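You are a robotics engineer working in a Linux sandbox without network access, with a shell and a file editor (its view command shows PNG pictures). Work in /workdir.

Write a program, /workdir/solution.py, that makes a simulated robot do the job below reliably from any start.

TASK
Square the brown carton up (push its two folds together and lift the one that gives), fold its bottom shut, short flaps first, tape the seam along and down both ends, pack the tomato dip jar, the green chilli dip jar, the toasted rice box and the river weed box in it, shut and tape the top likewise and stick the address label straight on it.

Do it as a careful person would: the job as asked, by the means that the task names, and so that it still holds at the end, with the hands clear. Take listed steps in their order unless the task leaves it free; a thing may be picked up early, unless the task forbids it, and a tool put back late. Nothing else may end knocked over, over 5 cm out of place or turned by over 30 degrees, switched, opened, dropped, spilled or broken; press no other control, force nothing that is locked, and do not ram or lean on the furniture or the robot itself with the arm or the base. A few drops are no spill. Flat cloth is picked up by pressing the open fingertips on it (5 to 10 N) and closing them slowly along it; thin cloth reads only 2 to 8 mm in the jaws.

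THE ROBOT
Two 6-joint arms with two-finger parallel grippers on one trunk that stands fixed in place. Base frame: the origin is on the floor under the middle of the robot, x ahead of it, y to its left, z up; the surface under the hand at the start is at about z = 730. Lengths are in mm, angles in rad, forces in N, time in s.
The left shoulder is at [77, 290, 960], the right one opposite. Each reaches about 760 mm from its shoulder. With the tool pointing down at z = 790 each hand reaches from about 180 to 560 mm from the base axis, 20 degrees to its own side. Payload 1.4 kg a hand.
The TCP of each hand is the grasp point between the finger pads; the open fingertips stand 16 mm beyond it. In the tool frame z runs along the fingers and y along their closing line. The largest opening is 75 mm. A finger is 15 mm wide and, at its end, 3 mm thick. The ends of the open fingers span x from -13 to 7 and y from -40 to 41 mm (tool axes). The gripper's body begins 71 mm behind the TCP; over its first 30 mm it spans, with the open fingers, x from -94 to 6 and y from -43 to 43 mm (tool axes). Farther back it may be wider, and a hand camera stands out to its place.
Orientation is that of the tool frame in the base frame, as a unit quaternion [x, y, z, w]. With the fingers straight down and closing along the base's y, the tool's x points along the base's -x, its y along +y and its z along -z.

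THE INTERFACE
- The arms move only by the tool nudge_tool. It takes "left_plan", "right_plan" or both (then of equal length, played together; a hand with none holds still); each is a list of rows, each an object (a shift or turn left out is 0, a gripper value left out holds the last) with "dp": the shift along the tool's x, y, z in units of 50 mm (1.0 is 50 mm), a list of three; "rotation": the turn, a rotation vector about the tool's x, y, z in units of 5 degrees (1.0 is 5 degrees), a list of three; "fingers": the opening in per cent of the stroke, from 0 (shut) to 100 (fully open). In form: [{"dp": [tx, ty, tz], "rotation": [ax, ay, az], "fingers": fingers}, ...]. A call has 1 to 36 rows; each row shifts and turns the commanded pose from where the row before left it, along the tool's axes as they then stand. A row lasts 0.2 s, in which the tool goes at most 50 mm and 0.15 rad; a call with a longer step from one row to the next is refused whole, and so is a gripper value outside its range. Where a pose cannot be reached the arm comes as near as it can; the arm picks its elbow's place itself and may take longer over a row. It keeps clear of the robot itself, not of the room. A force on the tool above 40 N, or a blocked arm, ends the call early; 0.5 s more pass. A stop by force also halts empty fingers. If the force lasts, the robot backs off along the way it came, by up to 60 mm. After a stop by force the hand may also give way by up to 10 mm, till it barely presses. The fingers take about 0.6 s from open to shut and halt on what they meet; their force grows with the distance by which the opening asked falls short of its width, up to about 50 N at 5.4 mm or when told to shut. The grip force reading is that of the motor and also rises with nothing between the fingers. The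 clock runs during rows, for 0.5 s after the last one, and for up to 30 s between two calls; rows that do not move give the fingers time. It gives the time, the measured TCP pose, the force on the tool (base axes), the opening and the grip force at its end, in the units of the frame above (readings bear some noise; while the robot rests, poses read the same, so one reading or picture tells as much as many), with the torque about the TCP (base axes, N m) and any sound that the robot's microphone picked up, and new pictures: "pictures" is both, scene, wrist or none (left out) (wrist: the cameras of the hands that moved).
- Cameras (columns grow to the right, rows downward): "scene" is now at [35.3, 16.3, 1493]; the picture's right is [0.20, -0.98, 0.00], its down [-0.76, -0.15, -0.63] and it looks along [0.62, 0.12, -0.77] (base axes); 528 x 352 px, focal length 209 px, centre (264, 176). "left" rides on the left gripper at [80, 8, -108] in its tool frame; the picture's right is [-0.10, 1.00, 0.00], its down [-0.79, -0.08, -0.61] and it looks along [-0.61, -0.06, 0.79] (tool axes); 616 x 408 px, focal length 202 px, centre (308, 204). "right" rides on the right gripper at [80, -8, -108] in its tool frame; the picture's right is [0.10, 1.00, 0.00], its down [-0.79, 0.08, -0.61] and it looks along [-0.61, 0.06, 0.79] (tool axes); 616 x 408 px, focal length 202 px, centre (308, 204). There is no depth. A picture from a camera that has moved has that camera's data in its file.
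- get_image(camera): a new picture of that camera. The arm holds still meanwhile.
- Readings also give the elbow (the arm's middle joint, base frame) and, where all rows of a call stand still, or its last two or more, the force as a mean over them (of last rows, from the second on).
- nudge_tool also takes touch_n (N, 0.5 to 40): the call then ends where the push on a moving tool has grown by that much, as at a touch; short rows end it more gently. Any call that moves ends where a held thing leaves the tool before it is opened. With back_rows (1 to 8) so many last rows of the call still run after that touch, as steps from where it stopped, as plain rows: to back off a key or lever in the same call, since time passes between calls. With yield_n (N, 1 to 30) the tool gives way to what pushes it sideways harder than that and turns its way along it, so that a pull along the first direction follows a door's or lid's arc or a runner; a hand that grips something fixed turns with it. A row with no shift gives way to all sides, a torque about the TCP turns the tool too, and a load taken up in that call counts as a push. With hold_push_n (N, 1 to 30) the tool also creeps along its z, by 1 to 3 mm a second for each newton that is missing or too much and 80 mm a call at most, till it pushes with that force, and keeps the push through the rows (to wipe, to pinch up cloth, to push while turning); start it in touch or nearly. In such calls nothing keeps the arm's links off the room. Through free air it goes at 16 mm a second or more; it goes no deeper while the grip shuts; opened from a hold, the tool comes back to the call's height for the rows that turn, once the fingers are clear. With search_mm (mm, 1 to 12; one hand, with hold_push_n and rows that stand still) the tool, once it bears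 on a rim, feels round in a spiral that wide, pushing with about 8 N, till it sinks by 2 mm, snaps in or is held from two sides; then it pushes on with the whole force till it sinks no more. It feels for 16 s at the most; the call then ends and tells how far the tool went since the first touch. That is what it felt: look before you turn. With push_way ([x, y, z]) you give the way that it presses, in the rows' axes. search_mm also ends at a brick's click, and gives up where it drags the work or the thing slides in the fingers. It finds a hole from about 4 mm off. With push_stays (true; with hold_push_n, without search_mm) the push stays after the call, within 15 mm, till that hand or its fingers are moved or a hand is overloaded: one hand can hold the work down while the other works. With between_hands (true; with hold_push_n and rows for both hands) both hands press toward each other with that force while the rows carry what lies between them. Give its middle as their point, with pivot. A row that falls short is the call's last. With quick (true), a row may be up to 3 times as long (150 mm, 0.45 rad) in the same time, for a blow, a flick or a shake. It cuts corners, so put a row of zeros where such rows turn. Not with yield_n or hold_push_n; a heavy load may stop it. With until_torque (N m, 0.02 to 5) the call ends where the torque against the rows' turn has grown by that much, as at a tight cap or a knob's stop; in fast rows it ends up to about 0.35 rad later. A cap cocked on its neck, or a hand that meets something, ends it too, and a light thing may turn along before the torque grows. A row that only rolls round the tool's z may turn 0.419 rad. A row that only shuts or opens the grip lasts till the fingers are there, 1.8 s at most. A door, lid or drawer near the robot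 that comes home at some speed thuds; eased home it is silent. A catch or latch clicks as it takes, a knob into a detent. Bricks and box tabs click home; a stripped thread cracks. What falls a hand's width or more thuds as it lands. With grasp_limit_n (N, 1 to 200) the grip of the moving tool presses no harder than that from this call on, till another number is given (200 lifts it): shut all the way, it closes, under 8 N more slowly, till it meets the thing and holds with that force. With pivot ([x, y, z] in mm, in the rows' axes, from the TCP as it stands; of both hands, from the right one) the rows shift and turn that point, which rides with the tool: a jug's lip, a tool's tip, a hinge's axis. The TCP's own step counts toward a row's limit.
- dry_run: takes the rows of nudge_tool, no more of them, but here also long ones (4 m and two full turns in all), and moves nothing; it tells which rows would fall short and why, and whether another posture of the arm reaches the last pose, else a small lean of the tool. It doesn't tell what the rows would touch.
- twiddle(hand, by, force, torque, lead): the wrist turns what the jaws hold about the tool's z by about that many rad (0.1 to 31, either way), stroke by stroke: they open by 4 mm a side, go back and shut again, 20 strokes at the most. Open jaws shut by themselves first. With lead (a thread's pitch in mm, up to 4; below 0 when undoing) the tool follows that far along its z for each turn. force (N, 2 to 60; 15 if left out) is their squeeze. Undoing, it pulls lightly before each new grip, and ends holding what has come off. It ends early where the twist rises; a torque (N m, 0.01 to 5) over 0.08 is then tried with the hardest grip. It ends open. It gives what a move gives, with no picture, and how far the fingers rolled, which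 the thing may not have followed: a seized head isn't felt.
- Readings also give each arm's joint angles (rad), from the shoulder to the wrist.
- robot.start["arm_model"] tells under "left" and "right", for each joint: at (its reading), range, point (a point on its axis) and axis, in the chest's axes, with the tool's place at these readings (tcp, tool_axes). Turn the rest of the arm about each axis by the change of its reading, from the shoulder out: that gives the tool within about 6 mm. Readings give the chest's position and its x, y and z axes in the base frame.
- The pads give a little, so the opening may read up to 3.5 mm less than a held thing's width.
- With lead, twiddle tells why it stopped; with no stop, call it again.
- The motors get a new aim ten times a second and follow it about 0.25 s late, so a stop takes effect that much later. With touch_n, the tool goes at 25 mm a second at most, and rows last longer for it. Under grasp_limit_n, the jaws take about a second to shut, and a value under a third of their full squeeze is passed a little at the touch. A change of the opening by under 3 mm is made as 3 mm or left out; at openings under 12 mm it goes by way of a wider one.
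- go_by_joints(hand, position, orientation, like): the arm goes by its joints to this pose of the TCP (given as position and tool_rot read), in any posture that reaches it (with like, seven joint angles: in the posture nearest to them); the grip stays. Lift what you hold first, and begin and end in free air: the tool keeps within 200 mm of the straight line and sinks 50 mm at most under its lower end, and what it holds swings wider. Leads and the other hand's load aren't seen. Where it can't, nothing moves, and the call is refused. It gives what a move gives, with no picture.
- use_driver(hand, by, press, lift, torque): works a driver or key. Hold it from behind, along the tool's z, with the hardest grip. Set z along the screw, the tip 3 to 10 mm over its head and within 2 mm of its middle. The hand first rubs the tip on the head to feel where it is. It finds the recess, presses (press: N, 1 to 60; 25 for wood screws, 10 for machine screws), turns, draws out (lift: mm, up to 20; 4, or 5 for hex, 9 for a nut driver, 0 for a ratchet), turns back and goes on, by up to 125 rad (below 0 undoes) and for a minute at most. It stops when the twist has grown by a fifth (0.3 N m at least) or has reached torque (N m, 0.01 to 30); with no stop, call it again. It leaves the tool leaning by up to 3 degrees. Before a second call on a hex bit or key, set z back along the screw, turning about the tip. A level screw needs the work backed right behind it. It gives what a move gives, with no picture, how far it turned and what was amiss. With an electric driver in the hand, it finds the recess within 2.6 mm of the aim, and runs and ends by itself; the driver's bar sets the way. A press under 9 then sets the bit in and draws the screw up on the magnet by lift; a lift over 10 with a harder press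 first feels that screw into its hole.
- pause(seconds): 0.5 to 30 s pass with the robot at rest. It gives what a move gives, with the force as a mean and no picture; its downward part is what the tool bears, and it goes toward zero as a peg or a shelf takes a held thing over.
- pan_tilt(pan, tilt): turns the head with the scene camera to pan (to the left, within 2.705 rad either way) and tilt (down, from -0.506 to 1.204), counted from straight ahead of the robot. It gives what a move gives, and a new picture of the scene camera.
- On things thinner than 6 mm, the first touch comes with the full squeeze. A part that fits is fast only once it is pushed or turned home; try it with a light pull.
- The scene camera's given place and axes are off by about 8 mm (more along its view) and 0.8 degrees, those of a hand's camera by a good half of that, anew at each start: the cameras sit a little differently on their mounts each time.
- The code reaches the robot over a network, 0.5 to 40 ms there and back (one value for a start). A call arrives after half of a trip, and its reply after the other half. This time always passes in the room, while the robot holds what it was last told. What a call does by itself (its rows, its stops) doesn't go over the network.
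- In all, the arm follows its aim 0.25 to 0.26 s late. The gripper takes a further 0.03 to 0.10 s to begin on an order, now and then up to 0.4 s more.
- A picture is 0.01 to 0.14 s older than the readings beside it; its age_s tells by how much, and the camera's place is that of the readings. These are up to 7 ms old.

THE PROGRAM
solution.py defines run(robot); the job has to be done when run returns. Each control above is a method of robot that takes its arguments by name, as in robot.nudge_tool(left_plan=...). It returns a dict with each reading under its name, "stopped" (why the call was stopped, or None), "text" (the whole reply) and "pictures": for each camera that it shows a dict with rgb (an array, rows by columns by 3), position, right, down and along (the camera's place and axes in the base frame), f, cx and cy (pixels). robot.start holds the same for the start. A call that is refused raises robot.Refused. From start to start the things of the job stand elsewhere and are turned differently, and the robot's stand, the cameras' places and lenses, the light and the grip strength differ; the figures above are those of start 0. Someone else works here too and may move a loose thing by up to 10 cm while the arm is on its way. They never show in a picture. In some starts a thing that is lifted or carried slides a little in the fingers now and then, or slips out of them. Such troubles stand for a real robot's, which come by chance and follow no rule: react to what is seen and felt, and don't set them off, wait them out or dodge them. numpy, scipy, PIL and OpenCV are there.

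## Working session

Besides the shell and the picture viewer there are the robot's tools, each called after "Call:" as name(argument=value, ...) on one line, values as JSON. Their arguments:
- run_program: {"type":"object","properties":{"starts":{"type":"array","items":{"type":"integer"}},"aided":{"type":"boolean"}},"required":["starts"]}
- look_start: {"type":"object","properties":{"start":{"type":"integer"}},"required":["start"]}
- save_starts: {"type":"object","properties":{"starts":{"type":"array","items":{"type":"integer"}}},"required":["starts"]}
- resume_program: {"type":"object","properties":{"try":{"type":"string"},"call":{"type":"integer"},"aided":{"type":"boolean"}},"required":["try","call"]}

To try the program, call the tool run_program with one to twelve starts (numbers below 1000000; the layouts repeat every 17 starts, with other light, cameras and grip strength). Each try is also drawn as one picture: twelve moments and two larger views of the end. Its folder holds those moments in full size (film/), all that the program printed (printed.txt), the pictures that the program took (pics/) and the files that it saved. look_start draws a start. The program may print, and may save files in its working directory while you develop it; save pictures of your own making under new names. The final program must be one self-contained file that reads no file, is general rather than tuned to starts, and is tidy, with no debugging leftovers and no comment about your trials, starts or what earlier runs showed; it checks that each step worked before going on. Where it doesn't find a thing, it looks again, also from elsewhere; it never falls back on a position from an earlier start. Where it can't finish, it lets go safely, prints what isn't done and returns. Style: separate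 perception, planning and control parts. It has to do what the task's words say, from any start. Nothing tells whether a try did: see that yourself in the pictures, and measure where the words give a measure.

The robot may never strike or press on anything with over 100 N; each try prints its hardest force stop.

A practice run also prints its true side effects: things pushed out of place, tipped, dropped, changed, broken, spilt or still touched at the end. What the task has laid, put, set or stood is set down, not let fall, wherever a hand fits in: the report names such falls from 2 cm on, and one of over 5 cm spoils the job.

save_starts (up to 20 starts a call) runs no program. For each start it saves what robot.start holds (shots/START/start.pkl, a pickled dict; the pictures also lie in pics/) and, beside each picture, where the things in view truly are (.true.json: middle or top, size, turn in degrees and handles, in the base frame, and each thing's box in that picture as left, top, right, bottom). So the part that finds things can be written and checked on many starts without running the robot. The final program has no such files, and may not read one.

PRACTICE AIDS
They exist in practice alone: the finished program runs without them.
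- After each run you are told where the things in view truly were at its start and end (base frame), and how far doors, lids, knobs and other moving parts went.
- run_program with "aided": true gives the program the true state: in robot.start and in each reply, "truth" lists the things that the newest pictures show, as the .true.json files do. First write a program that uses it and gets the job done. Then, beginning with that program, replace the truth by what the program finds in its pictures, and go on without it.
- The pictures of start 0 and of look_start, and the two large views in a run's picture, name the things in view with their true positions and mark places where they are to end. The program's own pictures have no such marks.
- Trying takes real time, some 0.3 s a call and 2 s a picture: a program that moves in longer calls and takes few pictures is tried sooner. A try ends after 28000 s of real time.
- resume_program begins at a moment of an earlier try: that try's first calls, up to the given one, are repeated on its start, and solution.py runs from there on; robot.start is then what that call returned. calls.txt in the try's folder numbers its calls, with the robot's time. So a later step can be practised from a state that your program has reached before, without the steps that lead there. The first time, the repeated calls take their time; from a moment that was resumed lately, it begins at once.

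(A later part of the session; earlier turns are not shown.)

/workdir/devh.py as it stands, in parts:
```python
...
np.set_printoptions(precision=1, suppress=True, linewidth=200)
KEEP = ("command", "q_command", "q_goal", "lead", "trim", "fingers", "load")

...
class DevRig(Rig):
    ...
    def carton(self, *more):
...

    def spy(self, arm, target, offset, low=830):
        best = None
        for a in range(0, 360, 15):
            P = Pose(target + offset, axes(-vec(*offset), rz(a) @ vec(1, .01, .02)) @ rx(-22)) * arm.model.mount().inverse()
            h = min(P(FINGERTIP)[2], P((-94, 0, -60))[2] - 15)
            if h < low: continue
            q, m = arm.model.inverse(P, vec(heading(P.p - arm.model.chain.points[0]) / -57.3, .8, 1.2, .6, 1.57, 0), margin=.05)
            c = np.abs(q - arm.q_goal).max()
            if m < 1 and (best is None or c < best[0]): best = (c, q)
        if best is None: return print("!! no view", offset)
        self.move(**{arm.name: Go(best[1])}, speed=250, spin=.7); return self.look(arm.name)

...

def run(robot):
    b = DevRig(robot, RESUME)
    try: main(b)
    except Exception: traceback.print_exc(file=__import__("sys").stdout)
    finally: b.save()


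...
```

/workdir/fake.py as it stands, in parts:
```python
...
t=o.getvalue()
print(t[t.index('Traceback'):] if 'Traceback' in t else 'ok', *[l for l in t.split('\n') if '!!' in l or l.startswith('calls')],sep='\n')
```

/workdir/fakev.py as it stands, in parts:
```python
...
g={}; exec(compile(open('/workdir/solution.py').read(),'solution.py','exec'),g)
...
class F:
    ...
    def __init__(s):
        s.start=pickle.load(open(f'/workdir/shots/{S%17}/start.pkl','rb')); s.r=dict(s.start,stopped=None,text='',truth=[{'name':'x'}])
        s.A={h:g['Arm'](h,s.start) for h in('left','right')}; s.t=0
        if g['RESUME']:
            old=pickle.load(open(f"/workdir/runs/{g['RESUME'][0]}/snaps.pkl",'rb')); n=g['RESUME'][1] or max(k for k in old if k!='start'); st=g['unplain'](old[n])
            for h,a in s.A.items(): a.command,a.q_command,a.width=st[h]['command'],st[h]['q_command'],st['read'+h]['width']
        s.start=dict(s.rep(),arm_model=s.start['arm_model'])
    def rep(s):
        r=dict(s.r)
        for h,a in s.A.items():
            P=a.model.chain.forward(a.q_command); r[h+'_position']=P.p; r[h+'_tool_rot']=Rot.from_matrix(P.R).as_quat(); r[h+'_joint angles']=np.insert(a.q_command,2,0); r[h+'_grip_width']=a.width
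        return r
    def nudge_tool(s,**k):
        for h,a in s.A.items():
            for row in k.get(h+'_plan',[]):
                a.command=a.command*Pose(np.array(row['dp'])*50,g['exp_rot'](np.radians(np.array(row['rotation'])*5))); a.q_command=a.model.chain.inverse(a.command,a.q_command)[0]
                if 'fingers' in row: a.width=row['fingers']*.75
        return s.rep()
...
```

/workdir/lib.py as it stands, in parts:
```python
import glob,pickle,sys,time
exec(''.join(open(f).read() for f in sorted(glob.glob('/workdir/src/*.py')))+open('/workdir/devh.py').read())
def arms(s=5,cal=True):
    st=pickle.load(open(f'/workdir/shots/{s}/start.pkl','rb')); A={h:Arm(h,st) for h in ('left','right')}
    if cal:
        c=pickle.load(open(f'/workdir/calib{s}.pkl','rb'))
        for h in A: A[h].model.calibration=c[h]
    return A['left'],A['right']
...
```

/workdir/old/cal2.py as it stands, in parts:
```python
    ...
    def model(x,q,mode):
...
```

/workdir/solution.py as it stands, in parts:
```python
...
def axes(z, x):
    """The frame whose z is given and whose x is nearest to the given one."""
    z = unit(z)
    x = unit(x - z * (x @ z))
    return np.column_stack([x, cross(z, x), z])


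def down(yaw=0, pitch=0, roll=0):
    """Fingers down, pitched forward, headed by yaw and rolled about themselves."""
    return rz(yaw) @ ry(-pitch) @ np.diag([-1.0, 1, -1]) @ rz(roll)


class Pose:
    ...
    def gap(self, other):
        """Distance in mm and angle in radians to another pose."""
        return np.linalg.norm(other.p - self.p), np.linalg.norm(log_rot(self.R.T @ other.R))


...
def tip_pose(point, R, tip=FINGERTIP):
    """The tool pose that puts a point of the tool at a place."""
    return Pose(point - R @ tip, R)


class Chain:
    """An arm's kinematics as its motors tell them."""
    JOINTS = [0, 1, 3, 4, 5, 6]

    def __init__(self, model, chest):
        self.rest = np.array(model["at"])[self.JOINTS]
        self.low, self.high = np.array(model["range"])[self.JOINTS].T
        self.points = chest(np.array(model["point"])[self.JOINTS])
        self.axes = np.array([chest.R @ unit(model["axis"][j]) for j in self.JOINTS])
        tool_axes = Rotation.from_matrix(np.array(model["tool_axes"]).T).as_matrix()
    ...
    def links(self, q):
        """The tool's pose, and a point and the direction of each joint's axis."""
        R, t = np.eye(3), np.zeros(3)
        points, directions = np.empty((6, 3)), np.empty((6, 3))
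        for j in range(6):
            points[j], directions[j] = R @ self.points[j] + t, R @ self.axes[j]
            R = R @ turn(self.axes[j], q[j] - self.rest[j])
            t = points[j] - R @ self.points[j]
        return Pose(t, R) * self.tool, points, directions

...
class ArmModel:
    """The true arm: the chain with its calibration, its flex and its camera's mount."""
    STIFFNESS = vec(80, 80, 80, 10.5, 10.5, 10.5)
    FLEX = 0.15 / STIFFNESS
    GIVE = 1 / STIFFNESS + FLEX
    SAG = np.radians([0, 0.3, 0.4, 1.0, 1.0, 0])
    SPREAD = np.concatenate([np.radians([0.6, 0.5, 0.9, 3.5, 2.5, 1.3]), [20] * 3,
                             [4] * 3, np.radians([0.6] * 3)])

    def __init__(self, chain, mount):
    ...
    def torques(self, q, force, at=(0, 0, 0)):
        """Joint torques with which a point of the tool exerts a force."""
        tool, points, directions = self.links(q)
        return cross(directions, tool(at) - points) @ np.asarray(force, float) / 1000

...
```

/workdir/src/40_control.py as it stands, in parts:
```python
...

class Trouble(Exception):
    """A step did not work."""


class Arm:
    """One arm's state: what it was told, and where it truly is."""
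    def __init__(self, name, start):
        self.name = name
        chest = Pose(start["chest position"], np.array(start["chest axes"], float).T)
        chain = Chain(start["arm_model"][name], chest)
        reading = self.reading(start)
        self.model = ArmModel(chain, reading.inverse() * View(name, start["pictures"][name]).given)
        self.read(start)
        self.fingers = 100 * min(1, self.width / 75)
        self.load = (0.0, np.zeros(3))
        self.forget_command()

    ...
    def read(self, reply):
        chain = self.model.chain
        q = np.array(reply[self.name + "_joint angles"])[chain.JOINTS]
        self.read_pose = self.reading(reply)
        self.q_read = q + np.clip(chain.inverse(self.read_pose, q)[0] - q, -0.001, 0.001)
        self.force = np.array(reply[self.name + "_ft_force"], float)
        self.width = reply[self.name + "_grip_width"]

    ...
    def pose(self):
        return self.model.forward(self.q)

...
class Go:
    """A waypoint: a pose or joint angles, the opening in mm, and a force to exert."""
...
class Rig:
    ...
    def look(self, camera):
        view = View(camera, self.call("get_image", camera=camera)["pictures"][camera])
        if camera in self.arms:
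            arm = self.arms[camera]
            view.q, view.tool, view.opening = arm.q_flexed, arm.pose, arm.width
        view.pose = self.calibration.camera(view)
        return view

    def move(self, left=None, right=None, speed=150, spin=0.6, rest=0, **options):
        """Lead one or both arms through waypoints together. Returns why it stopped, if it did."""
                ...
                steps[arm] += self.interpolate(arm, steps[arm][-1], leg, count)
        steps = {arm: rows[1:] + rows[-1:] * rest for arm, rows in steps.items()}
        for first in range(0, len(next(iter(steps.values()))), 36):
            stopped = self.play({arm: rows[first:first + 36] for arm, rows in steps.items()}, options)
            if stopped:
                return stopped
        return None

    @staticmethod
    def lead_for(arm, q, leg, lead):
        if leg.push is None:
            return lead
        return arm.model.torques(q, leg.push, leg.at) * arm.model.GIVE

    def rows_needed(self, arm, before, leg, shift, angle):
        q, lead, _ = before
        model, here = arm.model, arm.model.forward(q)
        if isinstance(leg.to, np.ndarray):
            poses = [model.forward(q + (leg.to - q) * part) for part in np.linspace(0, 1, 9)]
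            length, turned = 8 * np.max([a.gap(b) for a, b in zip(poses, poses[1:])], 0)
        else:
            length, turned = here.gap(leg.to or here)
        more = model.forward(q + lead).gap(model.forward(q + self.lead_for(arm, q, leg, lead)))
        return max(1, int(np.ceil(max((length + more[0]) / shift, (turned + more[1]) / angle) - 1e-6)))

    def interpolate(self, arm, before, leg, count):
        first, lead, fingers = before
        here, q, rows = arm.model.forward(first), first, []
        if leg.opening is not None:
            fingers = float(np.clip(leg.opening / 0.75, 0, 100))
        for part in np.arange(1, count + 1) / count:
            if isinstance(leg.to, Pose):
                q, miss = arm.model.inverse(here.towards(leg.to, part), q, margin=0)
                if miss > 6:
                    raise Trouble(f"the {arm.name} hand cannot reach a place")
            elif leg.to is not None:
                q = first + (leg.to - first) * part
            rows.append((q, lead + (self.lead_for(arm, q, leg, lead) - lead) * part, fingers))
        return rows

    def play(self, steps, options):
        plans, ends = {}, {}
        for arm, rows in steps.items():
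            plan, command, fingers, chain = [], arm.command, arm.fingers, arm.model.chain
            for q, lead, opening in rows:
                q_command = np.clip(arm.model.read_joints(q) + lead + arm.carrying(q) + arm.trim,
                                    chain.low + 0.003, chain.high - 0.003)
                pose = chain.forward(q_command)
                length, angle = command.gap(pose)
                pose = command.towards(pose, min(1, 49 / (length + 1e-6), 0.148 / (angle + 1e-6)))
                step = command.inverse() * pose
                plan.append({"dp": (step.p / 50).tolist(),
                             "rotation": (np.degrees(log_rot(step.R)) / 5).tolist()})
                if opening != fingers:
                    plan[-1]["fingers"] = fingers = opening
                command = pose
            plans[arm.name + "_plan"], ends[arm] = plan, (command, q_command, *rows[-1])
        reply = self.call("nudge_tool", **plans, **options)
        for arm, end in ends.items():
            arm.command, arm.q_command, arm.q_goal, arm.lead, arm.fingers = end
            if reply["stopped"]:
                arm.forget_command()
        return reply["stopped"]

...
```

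View /workdir/pics/a.png

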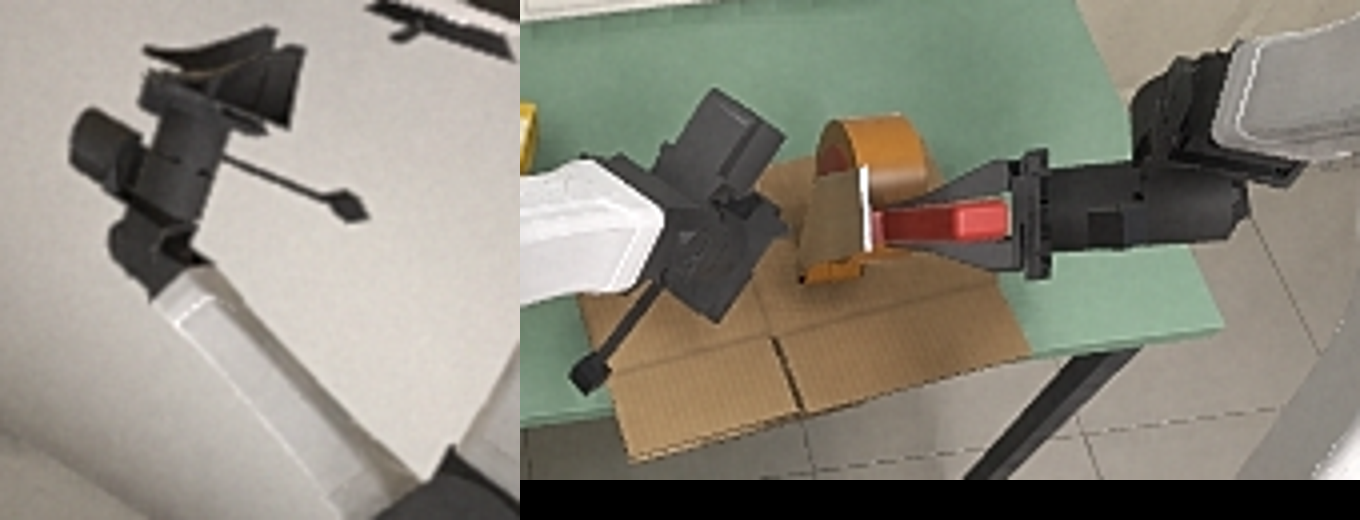

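```bash
cd /workdir && cp -r src old/src_v1 && cat > src/10_geometry.py <<'EOF'
import cv2
import numpy as np
from scipy.ndimage import map_coordinates
from scipy.spatial.transform import Rotation

# ======================================================================
# Geometry: poses, the arm's kinematics and the shapes of the things
# ======================================================================

TABLE = 730.0
X, Y, Z = np.eye(3)


class Trouble(Exception):
    """A step did not work."""


def vec(*values):
    return np.array(values, float)


def norm(v):
    return np.linalg.norm(v, axis=-1)


def unit(v):
    return np.asarray(v, float) / norm(v)[..., None]


def cross(a, b):
    return a[..., [1, 2, 0]] * b[..., [2, 0, 1]] - a[..., [2, 0, 1]] * b[..., [1, 2, 0]]


def apply(R, v):
    v = np.asarray(v, float)
    return v @ R.T if R.ndim == 2 else (R @ v[..., None])[..., 0]


def about(axis, radians):
    """Rotations about one of the three coordinate axes."""
    R = np.zeros(np.shape(radians) + (3, 3))
    i, j = (axis + 1) % 3, (axis + 2) % 3
    R[..., axis, axis] = 1
    R[..., i, i] = R[..., j, j] = np.cos(radians)
    R[..., j, i] = np.sin(radians)
    R[..., i, j] = -R[..., j, i]
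    return R


def rx(degrees):
    return about(0, np.radians(degrees))


def ry(degrees):
    return about(1, np.radians(degrees))


def rz(degrees):
    return about(2, np.radians(degrees))


def sin(degrees):
    return np.sin(np.radians(degrees))


def cos(degrees):
    return np.cos(np.radians(degrees))


def exp_rot(v):
    return Rotation.from_rotvec(np.reshape(v, (-1, 3))).as_matrix().reshape(np.shape(v) + (3,))


def log_rot(R):
    return Rotation.from_matrix(R).as_rotvec()


def wrap(degrees, period=360):
    return (degrees + period / 2) % period - period / 2


def heading(v):
    return np.degrees(np.arctan2(v[..., 1], v[..., 0]))


def axes(z, x):
    """The frame whose z is given and whose x is nearest to the given one."""
    z = unit(z)
    x = unit(x - z * (x * z).sum(-1, keepdims=True))
    return np.stack(np.broadcast_arrays(x, cross(z, x), z), -1)


def down(yaw=0, pitch=0, roll=0):
    """Fingers down, pitched forward, headed by yaw and rolled about themselves."""
    return rz(yaw) @ ry(-pitch) @ np.diag([-1.0, 1, -1]) @ rz(roll)


def grid(*ranges):
    """All combinations of the values, as one flat array for each range."""
    return [g.ravel().astype(float) for g in np.meshgrid(*ranges, indexing="ij")]


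class Pose:
    """A place and an orientation, or an array of them."""

    def __init__(self, p=(0, 0, 0), R=np.eye(3)):
        p, R = np.asarray(p, float), np.asarray(R, float)
        if p.shape[:-1] != R.shape[:-2]:
            shape = np.broadcast_shapes(p.shape[:-1], R.shape[:-2])
            p, R = np.broadcast_to(p, shape + (3,)), np.broadcast_to(R, shape + (3, 3))
        self.p, self.R = p, R

    @staticmethod
    def stack(poses, axis=0):
        return Pose(np.stack(np.broadcast_arrays(*[pose.p for pose in poses]), axis),
                    np.stack(np.broadcast_arrays(*[pose.R for pose in poses]), axis))

    def __mul__(self, other):
        return Pose(self(other.p), self.R @ other.R)

    def __call__(self, points):
        return apply(self.R, points) + self.p

    def __getitem__(self, index):
        return Pose(self.p[index], self.R[index])

    def __len__(self):
        return len(self.p)

    def inverse(self):
        R = np.swapaxes(self.R, -1, -2)
        return Pose(-apply(R, self.p), R)

    def local(self, points):
        return apply(np.swapaxes(self.R, -1, -2), points - self.p)

    def moved(self, shift):
        return Pose(self.p + shift, self.R)

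    def backed(self, distance):
        """Drawn back along its own z."""
        return self.moved(-distance * self.R[..., 2])

    def turned(self, R, centre):
        return Pose(centre + apply(R, self.p - centre), R @ self.R)

    def towards(self, other, part):
        part = np.asarray(part, float)[..., None]
        return Pose(self.p + (other.p - self.p) * part,
                    self.R @ exp_rot(log_rot(self.R.T @ other.R) * part))

    def gap(self, other):
        """Distance in mm and angle in radians to another pose."""
        cosine = ((self.R * other.R).sum((-1, -2)) - 1) / 2
        return norm(other.p - self.p), np.arccos(np.clip(cosine, -1, 1))


def on_table(x, y, yaw, height=0.0):
    return Pose(np.stack(np.broadcast_arrays(x, y, TABLE + height), -1), rz(yaw))


FINGERTIP = vec(0, 0, 16)


def tip_pose(point, R, tip=FINGERTIP):
    """The tool pose that puts a point of the tool at a place."""
    return Pose(point - apply(R, tip), R)


class Chain:
    """An arm's kinematics as its motors tell them."""
    JOINTS = [0, 1, 3, 4, 5, 6]
    SHOULDER, UPPER, FORE, WRIST, HAND = 20.0, 264.0, vec(245, 0, 60), 74.0, vec(44, 0, 166.3)
    TOOL = np.array([[0.0, 0, 1], [0, 1, 0], [-1, 0, 0]])

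    def __init__(self, name, model):
        self.side = 1 if name == "right" else -1
        self.base = vec(60, -300 * self.side, 960)
        self.low, self.high = np.array(model["range"])[self.JOINTS].T

    def links(self, q):
        """The tool's pose, and a point and the direction of each joint's axis."""
        q = np.moveaxis(q, -1, 0)
        yaw = about(2, self.side * q[0])
        upper = yaw @ about(1, q[1])
        fore = upper @ about(1, q[2] - np.pi / 2)
        link = fore @ about(1, q[3])
        wrist = link @ about(2, self.side * (np.pi / 2 - q[4]))
        tool = wrist @ about(0, self.side * q[5]) @ self.TOOL
        points = self.base + np.cumsum(np.stack(
            [0 * yaw[..., 0], self.SHOULDER * yaw[..., 0], self.UPPER * upper[..., 2],
             fore @ self.FORE, self.WRIST * link[..., 0], 0 * yaw[..., 0]], -2), -2)
        directions = np.stack([self.side * yaw[..., 2], yaw[..., 1], yaw[..., 1], yaw[..., 1],
                               -self.side * link[..., 2], self.side * wrist[..., 0]], -2)
        return Pose(points[..., 5, :] + tool @ self.HAND, tool), points, directions

    def forward(self, q):
        return self.links(q)[0]

    def inverse(self, pose):
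        """Joint angles for poses, regardless of their ranges, and the reach that is to spare."""
        wrist = pose(-self.HAND) - self.base
        yaw = np.arctan2(wrist[..., 1], wrist[..., 0])
        R = about(2, -yaw) @ pose.R @ self.TOOL.T
        pitch = np.arctan2(-R[..., 2, 0], R[..., 0, 0])
        swing = np.arcsin(np.clip(R[..., 1, 0], -1, 1))
        roll = np.arctan2(-R[..., 1, 2], R[..., 1, 1])
        ahead = norm(wrist[..., :2]) - self.SHOULDER - self.WRIST * np.cos(pitch)
        up = wrist[..., 2] + self.WRIST * np.sin(pitch)
        span, fore = np.hypot(ahead, up), norm(self.FORE)
        bend = np.arccos(np.clip((span ** 2 - self.UPPER ** 2 - fore ** 2) / (2 * self.UPPER * fore), -1, 1))
        shoulder = np.arctan2(ahead, up) - np.arctan2(fore * np.sin(bend), self.UPPER + fore * np.cos(bend))
        elbow = bend + np.arctan2(self.FORE[2], self.FORE[0])
        q = [self.side * yaw, shoulder, elbow, pitch - shoulder - elbow + np.pi / 2,
             np.pi / 2 - self.side * swing, self.side * roll]
        return np.stack(q, -1), self.UPPER + fore - span


class ArmModel:
    """The true arm: the chain with its calibration, its flex and its camera's mount."""
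    STIFFNESS = vec(80, 80, 80, 10.5, 10.5, 10.5)
    FLEX = 0.15 / STIFFNESS
    GIVE = 1 / STIFFNESS + FLEX
    SAG = np.radians([0, 0.3, 0.4, 1.0, 1.0, 0])
    SPREAD = np.concatenate([np.radians([0.6, 0.5, 0.9, 3.5, 2.5, 1.3]), [20] * 3,
                             [4] * 3, np.radians([0.6] * 3)])

    def __init__(self, chain, mount):
        self.chain, self.given_mount = chain, mount
        self.calibration = np.zeros(15)

    def sag(self, q):
        tool, points, directions = self.chain.links(q)
        hand, forearm = tool((-40, 0, -110))[..., None, :], points[..., 2:4, :].mean(-2, keepdims=True)
        lever = -cross(directions, hand - points)[..., 2]
        lever[..., :3] -= cross(directions, forearm - points)[..., :3, 2]
        return self.SAG * lever / 300

    def true_joints(self, q_read):
        return q_read + self.calibration[:6] + self.sag(q_read)

    def read_joints(self, q):
        return q - self.calibration[:6] - self.sag(q)

    def links(self, q):
        tool, points, directions = self.chain.links(q)
        shift = self.calibration[6:9]
        return tool.moved(shift), points + shift, directions

    def forward(self, q):
        return self.links(q)[0]

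    def inverse(self, pose):
        """Joint angles for poses, and how far (rad) they stay within the arm's limits."""
        q, spare = self.chain.inverse(pose.moved(-self.calibration[6:9]))
        return q, np.minimum(self.margin(q), spare / 80)

    def margin(self, q):
        offset = self.calibration[:6]
        return np.minimum(q - self.chain.low - np.maximum(offset, 0),
                          self.chain.high + np.minimum(offset, 0) - q).min(-1)

    def torques(self, q, force, at=(0, 0, 0)):
        """Joint torques with which a point of the tool exerts a force."""
        tool, points, directions = self.links(q)
        return cross(directions, tool(at)[..., None, :] - points) @ np.asarray(force, float) / 1000

    def mount(self, calibration=None):
        c = self.calibration if calibration is None else calibration
        return self.given_mount * Pose(c[9:12], exp_rot(c[12:15]))

    def camera(self, q_sagged, calibration):
        tool = self.chain.forward(q_sagged + calibration[:6]).moved(calibration[6:9])
        return tool * self.mount(calibration)


class Solid:
    """A box, or an upright cylinder, about the origin of its pose."""

    def __init__(self, pose, size, cylinder=False):
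        self.pose, self.half, self.cylinder = pose, vec(*size) / 2, cylinder

    def placed(self, pose):
        return Solid(pose * self.pose, 2 * self.half, self.cylinder)

    def distance(self, points):
        local = np.abs(self.pose.local(points))
        if self.cylinder:
            local[..., 0], local[..., 1] = np.hypot(local[..., 0], local[..., 1]), 0
        beyond = local - self.half
        return norm(np.maximum(beyond, 0)) + np.minimum(beyond.max(-1), 0)

    def balls(self, spacing=30):
        """Balls (x, y, z, radius) that stand in for the solid while it is carried."""
        radius = min(self.half.min(), spacing / 2)
        points = np.column_stack(grid(*[np.linspace(radius - h, h - radius, 1 + int(np.ceil(
            2 * (h - radius) / spacing))) for h in self.half]))
        if self.cylinder:
            points[:, :2] *= np.minimum(1, (self.half[0] - radius) / (norm(points[:, :2]) + 1e-6))[:, None]
        return np.column_stack([self.pose(points), np.full(len(points), radius)])


class Carton:
    """The carton's shape. Its frame lies in the middle of the squared walls: x runs
    from the left wall to the right, y from the bottom to the top, z from front to back."""
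    LENGTH, WIDTH, CARD, FLAP = 210.0, 150.0, 3.5, 75.0
    HINGE = {"front": 48.0, "right": 44.5, "back": 48.0, "left": 44.5}
    ENDS = {"bottom": -1, "top": 1}
    HALF = vec(LENGTH / 2 + CARD, 48 + CARD / 2, WIDTH / 2 + CARD)

    def __init__(self, pose, shear=90.0):
        self.pose, self.shear = pose, shear
        self.flaps = {(wall, end): 0.0 for wall in self.HINGE for end in self.ENDS}

    def copy(self, pose=None, shear=None):
        other = Carton(self.pose if pose is None else pose, self.shear if shear is None else shear)
        other.flaps = dict(self.flaps)
        return other

    def corners(self):
        """The four upright creases: front left, front right, back right, back left."""
        a, b = vec(-self.LENGTH / 2, 0, -self.WIDTH / 2), vec(self.LENGTH / 2, 0, -self.WIDTH / 2)
        side = self.WIDTH * vec(cos(self.shear), 0, sin(self.shear))
        return [a, b, b + side, a + side]

    def wall(self, name):
        """A wall's frame in the carton's: x along it, y up it, z inward. Also its length."""
        corners, i = self.corners(), list(self.HINGE).index(name)
        a, b = corners[i], corners[(i + 1) % 4]
        R = axes(cross(b - a, Y), b - a)
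        return Pose((a + b) / 2 - R[:, 2] * self.CARD / 2, R), norm(b - a)

    def flap(self, name, end, angle=None):
        """A flap's frame in the carton's: at its hinge, y out along it, z to its inner face."""
        angle = self.flaps[name, end] if angle is None else angle
        sign = self.ENDS[end]
        hinge = Pose((0, sign * self.HINGE[name], 0), rz(90 - 90 * sign) @ rx(angle))
        return self.wall(name)[0] * hinge

    def panels(self):
        """The twelve boards as solids in the carton's frame."""
        panels = {}
        for name, hinge in self.HINGE.items():
            frame, length = self.wall(name)
            panels[name, "wall"] = Solid(frame, (length, 2 * hinge, self.CARD))
            for end in self.ENDS:
                panels[name, end] = Solid(self.flap(name, end) * Pose((0, self.FLAP / 2, 0)),
                                          (length - 2 * self.CARD, self.FLAP, self.CARD))
        return panels

    def solids(self):
        return [panel.placed(self.pose) for panel in self.panels().values()]


class Gun:
    """The tape gun. Its frame is under its middle as it lies, x toward its head."""
    ROLL, ROLL_RADIUS = vec(41, 10, 29), 52.5
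    ROLLER, ROLLER_RADIUS = vec(142, -50, 29), 12.0
    HANDLE = vec(-87, -16, 29)
    WEIGHT, BALANCE = 4.3, vec(30, -5, 25)
    SOLIDS = [Solid(Pose(ROLL), (105, 105, 56), True), Solid(Pose(HANDLE), (134, 22, 36)),
              Solid(Pose(ROLLER), (24, 24, 56), True), Solid(Pose((118, -26, 29), rz(-55)), (50, 20, 56)),
              Solid(Pose((0, -3, 3)), (70, 50, 6))]
EOF
cat > src/30_planning.py <<'EOF'


# ======================================================================
# Planning
# ======================================================================

def hand_balls(opening):
    """Balls (x, y, z, radius) that fill the gripper, in the tool's frame; fingertips first."""
    balls = []
    for z, xs, out, radius in ((13, (-9, 2), 1.5, 3), (4, (-14, -6, 2), 1.5, 4), (-10, (-25, -12, 0), 2, 6),
                               (-28, (-44, -24, -3), 5, 9), (-55, (-80, -57, -33, -8), 11, 14)):
        balls += [(x, side * (opening / 2 + out), z, radius) for side in (1, -1) for x in xs]
    balls += [(x, y, -84, 16) for x in (-80, -56, -32, -8) for y in (-29, 0, 29)]
    balls += [(-44, 0, z, 31) for z in (-115, -140, -170)]
    balls += [(x, 0, -118, 10) for x in (0, 25, 50)] + [(86, 0, -116, 24)]
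    return np.array(balls, float)


TIP_BALLS, FINGER_BALLS = 10, 22
ARM_RADII = vec(34, 44, 36, 36, 38, 40, 58, 42, 42)


def body_balls(model, q, opening, held=None):
    """Centres and radii of the balls that fill an arm and what it holds."""
    tool, points, directions = model.links(q)
    hand = hand_balls(opening)
    hand = hand if held is None else np.vstack([hand, held])
    centres = tool.p[..., None, :] + hand[:, :3] @ np.swapaxes(tool.R, -1, -2)
    shoulder, elbow, wrist, swivel = np.moveaxis(points[..., 1:5, :], -2, 0)
    arm = [swivel - 68 * model.chain.side * directions[..., 4, :]]
    arm += [wrist + (elbow - wrist) * part for part in (0, 0.2, 0.4, 0.6, 0.8, 1)]
    arm += [elbow + (shoulder - elbow) * part for part in (0.3, 0.6)]
    return np.concatenate([centres, np.stack(arm, -2)], -2), np.concatenate([hand[:, 3], ARM_RADII])


def distance_to(solids, centres, radii):
    """The least distance of each set of balls from some solids."""
    least = np.full(centres.shape[:-2], 200.0)
    low, high = centres.min(tuple(range(centres.ndim - 1))), centres.max(tuple(range(centres.ndim - 1)))
    for solid in solids:
        reach = np.abs(solid.pose.R) @ solid.half + 120
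        if (solid.pose.p + reach > low).all() and (solid.pose.p - reach < high).all():
            least = np.minimum(least, (solid.distance(centres) - radii).min(-1))
    return least


def distance_between(first, second):
    """The least distance between two sets of balls."""
    (a, a_radii), (b, b_radii) = first, second
    squares = (a ** 2).sum(-1)[..., None] + (b ** 2).sum(-1)[..., None, :] - 2 * a @ np.swapaxes(b, -1, -2)
    return (np.sqrt(np.maximum(squares, 0)) - a_radii[:, None] - b_radii).min((-1, -2))


class Space:
    """The room as one arm finds it.

    The whole arm keeps off the solids, and off the balls of the other arm. The first
    few balls of the fingers, and what the hand holds, may touch what is near."""
    FLOOR = Solid(Pose((900, 0, TABLE - 100)), (1400, 2400, 200))
    TRUNK = Solid(Pose((-20, 0, 1100)), (200, 200, 1000), True)

    def __init__(self, model, opening, solids, near=(), other=None, held=None, free_balls=TIP_BALLS):
        self.model, self.opening, self.other, self.held = model, opening, other, held
        self.solids, self.near, self.free_balls = [self.TRUNK, *solids], list(near), free_balls

    def balls(self, q):
        return body_balls(self.model, q, self.opening, self.held)

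    def clearance(self, q):
        centres, radii = self.balls(q)
        least = distance_to(self.solids, centres, radii)
        if self.near:
            rest = np.r_[self.free_balls:len(hand_balls(0)), -len(ARM_RADII):0]
            least = np.minimum(least, distance_to(self.near, centres[..., rest, :], radii[rest]))
        if self.other is not None:
            least = np.minimum(least, distance_between((centres, radii), self.other) - 10)
        return least

    def rate(self, paths, enough=15.0, supple=0.25):
        """Merit of each row of tool poses: 1 if roomy, under 0 if it collides or is out of reach."""
        q, margin = self.model.inverse(paths)
        merit = np.minimum(margin.min(1) / supple, 1)
        merit[np.abs(np.diff(q, axis=1)).max((1, 2), initial=0) > 2.0] = -1
        for part in np.array_split(np.nonzero(merit > 0)[0], 1 + (merit > 0).sum() * q.shape[1] // 400):
            if len(part):
                merit[part] = np.minimum(merit[part], self.clearance(q[part]).min(1) / enough)
        return merit

    def best(self, paths, cost=0.0, **options):
        """The index of the best of several paths."""
        merit = self.rate(paths, **options)
        if merit.max() <= 0:
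            raise Trouble("no way for the hand was found")
        return int(np.argmax(np.where(merit > 0, merit - cost, -np.inf)))

    def passable(self, a, b, floor):
        count = 2 + int(np.abs((b - a) * vec(500, 500, 400, 260, 200, 110)).sum() / 22)
        q = np.linspace(a, b, count)
        return (self.clearance(q) >= floor(q)).all()

    def route(self, start, goal, margin=18.0):
        """Joint waypoints from start to goal through free air."""
        ends = np.array([start, goal])
        places, slack = self.model.forward(ends), np.minimum(self.clearance(ends), margin) - 1.5

        def floor(q):
            length, angle = places.gap(self.model.forward(q)[:, None])
            return np.minimum(margin, (slack + 0.1 * (length + 100 * angle)).min(1))

        if self.passable(start, goal, floor):
            return [goal]
        random = np.random.default_rng(0)
        for spread in np.repeat([0.2, 0.35, 0.5, 0.8], 2):
            via = start + (goal - start) * random.uniform(0.2, 0.8, (60, 1)) + random.normal(0, spread, (60, 6))
            via = via[(self.model.margin(via) > 0.05) & (self.clearance(via) > margin)]
            for q in via[np.argsort(norm(via - start) + norm(via - goal))][:8]:
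                if self.passable(start, q, floor) and self.passable(q, goal, floor):
                    return [q, goal]
        return self.shortened(self.grow_trees(start, goal, floor, random), floor)

    def grow_trees(self, start, goal, floor, random):
        trees = [([start], [None]), ([goal], [None])]
        low = np.maximum(np.minimum(start, goal) - 0.9, self.model.chain.low + 0.1)
        high = np.minimum(np.maximum(start, goal) + 0.9, self.model.chain.high - 0.1)

        def extend(tree, target, step):
            nodes, parents = tree
            i = int(np.argmin(norm(np.array(nodes) - target)))
            q = nodes[i] + (target - nodes[i]) * min(1, step / (norm(target - nodes[i]) + 1e-9))
            if not self.passable(nodes[i], q, floor):
                return False
            nodes.append(q)
            parents.append(i)
            return True

        def branch(tree):
            i, way = len(tree[0]) - 1, []
            while i is not None:
                way.append(tree[0][i])
                i = tree[1][i]
            return way

        for n in range(1500):
            one, other = trees[n % 2], trees[1 - n % 2]
            if extend(one, random.uniform(low, high), 0.4) and extend(other, one[0][-1], 9):
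                return branch(trees[0])[::-1] + branch(trees[1])[1:]
        raise Trouble("no free way for the arm was found")

    def shortened(self, way, floor):
        short, i = [], 0
        while i < len(way) - 1:
            i = next(j for j in range(len(way) - 1, i, -1) if j == i + 1 or self.passable(way[i], way[j], floor))
            short.append(way[i])
        return short
EOF
python - <<'EOF'
s=open('/workdir/src/40_control.py').read()
s=s.replace('''class Trouble(Exception):
    """A step did not work."""


''','')
s=s.replace('''        chest = Pose(start["chest position"], np.array(start["chest axes"], float).T)
        chain = Chain(start["arm_model"][name], chest)
''','''        chain = Chain(name, start["arm_model"][name])
''')
s=s.replace("chain.inverse(self.read_pose, q)[0]","chain.inverse(self.read_pose)[0]")
s=s.replace("        self.load = (0.0, np.zeros(3))\n","        self.load, self.held = (0.0, np.zeros(3)), None\n")
a=s.index("    def rows_needed"); e=s.index("    def play(")
s=s[:a]+'''    @staticmethod
    def joints_along(arm, q, leg, parts):
        if leg.to is None:
            return np.tile(q, (len(parts), 1))
        if isinstance(leg.to, np.ndarray):
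            return q + (leg.to - q) * parts[:, None]
        joints, margin = arm.model.inverse(arm.model.forward(q).towards(leg.to, parts))
        if margin[parts > 0].min() < -0.08:
            raise Trouble(f"the {arm.name} hand cannot reach a place")
        return joints

    def rows_needed(self, arm, before, leg, shift, angle):
        q, lead, _ = before
        parts = np.linspace(0, 1, 9)
        joints = self.joints_along(arm, q, leg, parts)
        joints = joints + lead + (self.lead_for(arm, joints, leg, lead) - lead) * parts[:, None]
        poses = arm.model.forward(joints)
        length, turned = 8 * np.max(poses[:-1].gap(poses[1:]), 1)
        swing = 8 * np.abs(np.diff(joints, axis=0)).max()
        return max(1, int(np.ceil(max(length / shift, turned / angle, swing / 0.25) - 1e-6)))

    def interpolate(self, arm, before, leg, count):
        q, lead, fingers = before
        if leg.opening is not None:
            fingers = float(np.clip(leg.opening / 0.75, 0, 100))
        parts = np.arange(1, count + 1) / count
        joints = self.joints_along(arm, q, leg, parts)
        leads = lead + (self.lead_for(arm, joints, leg, lead) - lead) * parts[:, None]
        return [(q, lead, fingers) for q, lead in zip(joints, leads)]

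'''+s[e:]
open('/workdir/src/40_control.py','w').write(s)
s=open('/workdir/devh.py').read()
s=s.replace('"fingers", "load")','"fingers", "load", "held")')
a=s.index("    def spy("); e=s.index("def run(robot)")
s=s[:a]+'''    def true_carton(self):
        c = Carton(Pose()); T = {tuple(k.split()[2:4]): t for k, t in self.seen.items() if k.startswith("brown carton") and "inside" not in k}
        old = {tuple(k.split()[2:4]): t for k, t in self.T.items() if k.startswith("brown carton") and "inside" not in k}
        for k, t in dict(old, **{}).items():
            if k in c.flaps: c.flaps[k] = t["now"]
        for src in (old, T):
            for k, t in src.items():
                if k[1:] == ("wall",): c.shear = 180 - t["now"] if k[0] == "back" else t["now"]
        P = c.panels(); A = [P[k or ("front", "wall")].pose.p for k in T]; B = [t["centre"] for t in T.values()]
        for k, t in T.items():
            if k in c.flaps: A.append(c.flap(*k).p); B.append(t["pivot"])
        A, B = np.array(A), np.array(B, float)
        R = Rotation.align_vectors(B - B.mean(0), A - A.mean(0))[0].as_matrix()
        c.pose = self.gauge * Pose(B.mean(0) - R @ A.mean(0), R)
        return c

    def box(self, tag="", cam="scene"):
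        self.look(cam); c = self.true_carton(); R = c.pose.R
        print(f"[{self.n}]", tag, "box", c.pose.p.round(0), "X", (100 * R[:, 0]).round(0), "Y", (100 * R[:, 1]).round(0), f"shear {c.shear:.0f}",
              " ".join(f"{w[0].upper()}{e[0]}={a:.0f}" for (w, e), a in c.flaps.items() if abs(a) > 1.5))
        return c

    def things(self):
        out = {}
        for k, t in pickle.load(open("/workdir/things.pkl", "rb"))[self.S % 17].items():
            t = self.T.get(k, t)
            P = self.gauge * Pose(t["centre"], rz(t["yaw"]))
            out[k] = [s.placed(P.moved(-29 * Z)) for s in Gun.SOLIDS] if "gun" in k else [Solid(P, t["size"], "jar" in k or "die" in k)]
        return out

    def space(self, arm, opening=None, carton=None, touch=False, skip=(), other=True, **k):
        solids = [s for n, ss in self.things().items() if not any(x in n for x in skip) for s in ss]
        near = [Space.FLOOR] + (carton.solids() if carton else [])
        o = self.left if arm is self.right else self.right
        return Space(arm.model, arm.fingers * .75 if opening is None else opening, solids + ([] if touch else near), near if touch else (),
                     body_balls(o.model, o.q_goal, o.fingers * .75, o.held) if other else None, arm.held, **k)

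    def go(self, arm, to, opening=None, **k):
        q = to if isinstance(to, np.ndarray) else self.ik(arm, to)
        way = self.space(arm, opening, **k).route(arm.q_goal, q)
        return self.move(**{arm.name: [Go(w, opening) for w in way]}, speed=230, spin=.7)

    def spy(self, arm, target, offset, **k):
        a, t = grid(range(0, 360, 15), (10, 22, 32))
        P = Pose(target + offset, axes(-vec(*offset), vec(1, .01, .02)) @ rz(a) @ rx(-t)) * arm.model.mount().inverse()
        try: i = self.space(arm, **k).best(P[:, None], .2 * np.abs(arm.model.inverse(P)[0] - arm.q_goal).max(1) + np.abs(t - 22) / 100, enough=25)
        except Trouble: return print("!! no view", offset)
        self.go(arm, P[i], **k); return self.look(arm.name)

    def ik(self, arm, pose):
        q, margin = arm.model.inverse(pose)
        if margin < 0: print("   !! ik", arm.name, pose.p, round(margin, 2), np.round(q, 2).tolist())
        return q


'''+s[e:]
open('/workdir/devh.py','w').write(s)
s=open('/workdir/fake.py').read()
s=s.replace("inverse(a.command,a.q_command)[0]","inverse(a.command)[0]").replace("truth=[{'name':'x'}]","truth=None")
s=s.replace("        s.start=dict(s.rep()","            s.r['truth']=list(st['T'].values())\n        s.start=dict(s.rep()")
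s=s.replace("print(t[t.index","if len(sys.argv)>2: print(t)\nprint(t[t.index")
open('/workdir/fake.py','w').write(s)
EOF
rm fakev.py; python - <<'EOF'
exec(open('/workdir/lib.py').read())
import json
np.set_printoptions(precision=3)
L,R=arms(5,False)
for s in range(17):
    st=pickle.load(open(f'/workdir/shots/{s}/start.pkl','rb'))
    for h in('left','right'):
        a=Arm(h,st); q=np.array(st[h+'_joint angles'])[Chain.JOINTS]; g=a.model.chain.forward(q).gap(a.read_pose); e=np.abs(a.model.chain.inverse(a.read_pose)[0]-q).max()
        if g[0]>.8 or e>.004: print(s,h,g,e)
TH={}
for s in range(17):
    d={}
    for f in glob.glob(f'/workdir/shots/{s}/pics/*.true.json'):
        for t in json.load(open(f))['things']: d[t['name']]=t
    for f in glob.glob(f'/workdir/runs/*_start{s}/snaps.pkl')[::-1]:
        o=pickle.load(open(f,'rb'))
        for t in o[max(k for k in o if k!='start')]['T'].values():
            if t['name'] not in d and not ('gun' in t['name'] and t['tilt']): d[t['name']]=t
    TH[s]={k:t for k,t in d.items() if 'size' in t and 'centre' in t and not k.startswith('brown carton')}
TH[5]['red tape gun']=dict(centre=[566,-437,759],yaw=-1)
print({k:(t['centre'],t.get('size'),t.get('tilt')) for k,t in TH[5].items() if 'die' not in k})
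pickle.dump(TH,open('/workdir/things.pkl','wb'))
EOF
```

```text
{'tomato dip jar': ([474.0, 133.0, 763.0], [52.0, 52.0, 66.0], 0), 'green chilli dip jar': ([381.0, 132.0, 763.0], [52.0, 52.0, 66.0], 0), 'toasted rice box': ([627.0, 25.0, 750.0], [45.0, 75.0, 40.0], 0), 'river weed box': ([582.0, 121.0, 747.0], [45.0, 85.0, 35.0], 0), 'address label': ([736.0, 132.0, 805.0], [76.0, 114.0, 0.0], 0), 'red tape gun': ([566, -437, 759], None, None), 'wing nut': ([611.0, 440.0, 740.0], [42.0, 18.0, 20.0], 0), 'noodle press base': ([568.0, 630.0, 818.0], [250.0, 130.0, 176.0], 0), 'label feeder': ([761.0, 128.0, 767.0], [120.0, 118.0, 75.0], 0), 'carton leaflet': ([897.0, -211.0, 863.0], [420.0, 193.0, 265.0], 0), 'hand wheel': ([611.0, 280.0, 737.0], [58.0, 58.0, 14.0], 0)}
```

```bash
cd /workdir; ls; wc -l src/*.py devh.py fake.py; cat mk.sh
```

```text
__pycache__
cal1.pkl
cal1.py
cal3.py
calib11.pkl
calib13.pkl
calib5.pkl
crop.py
devh.py
fake.py
kin.py
last.sh
lib.py
mk.sh
mont.py
old
pics
runs
shots
solution.py
src
start0
summ.py
things.pkl
view.py
x.py
  363 src/10_geometry.py
  261 src/20_perception.py
  154 src/30_planning.py
  194 src/40_control.py
  178 devh.py
   33 fake.py
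 1183 total
cat src/*.py devh.py ${1:-x.py} > solution.py && python fake.py
```

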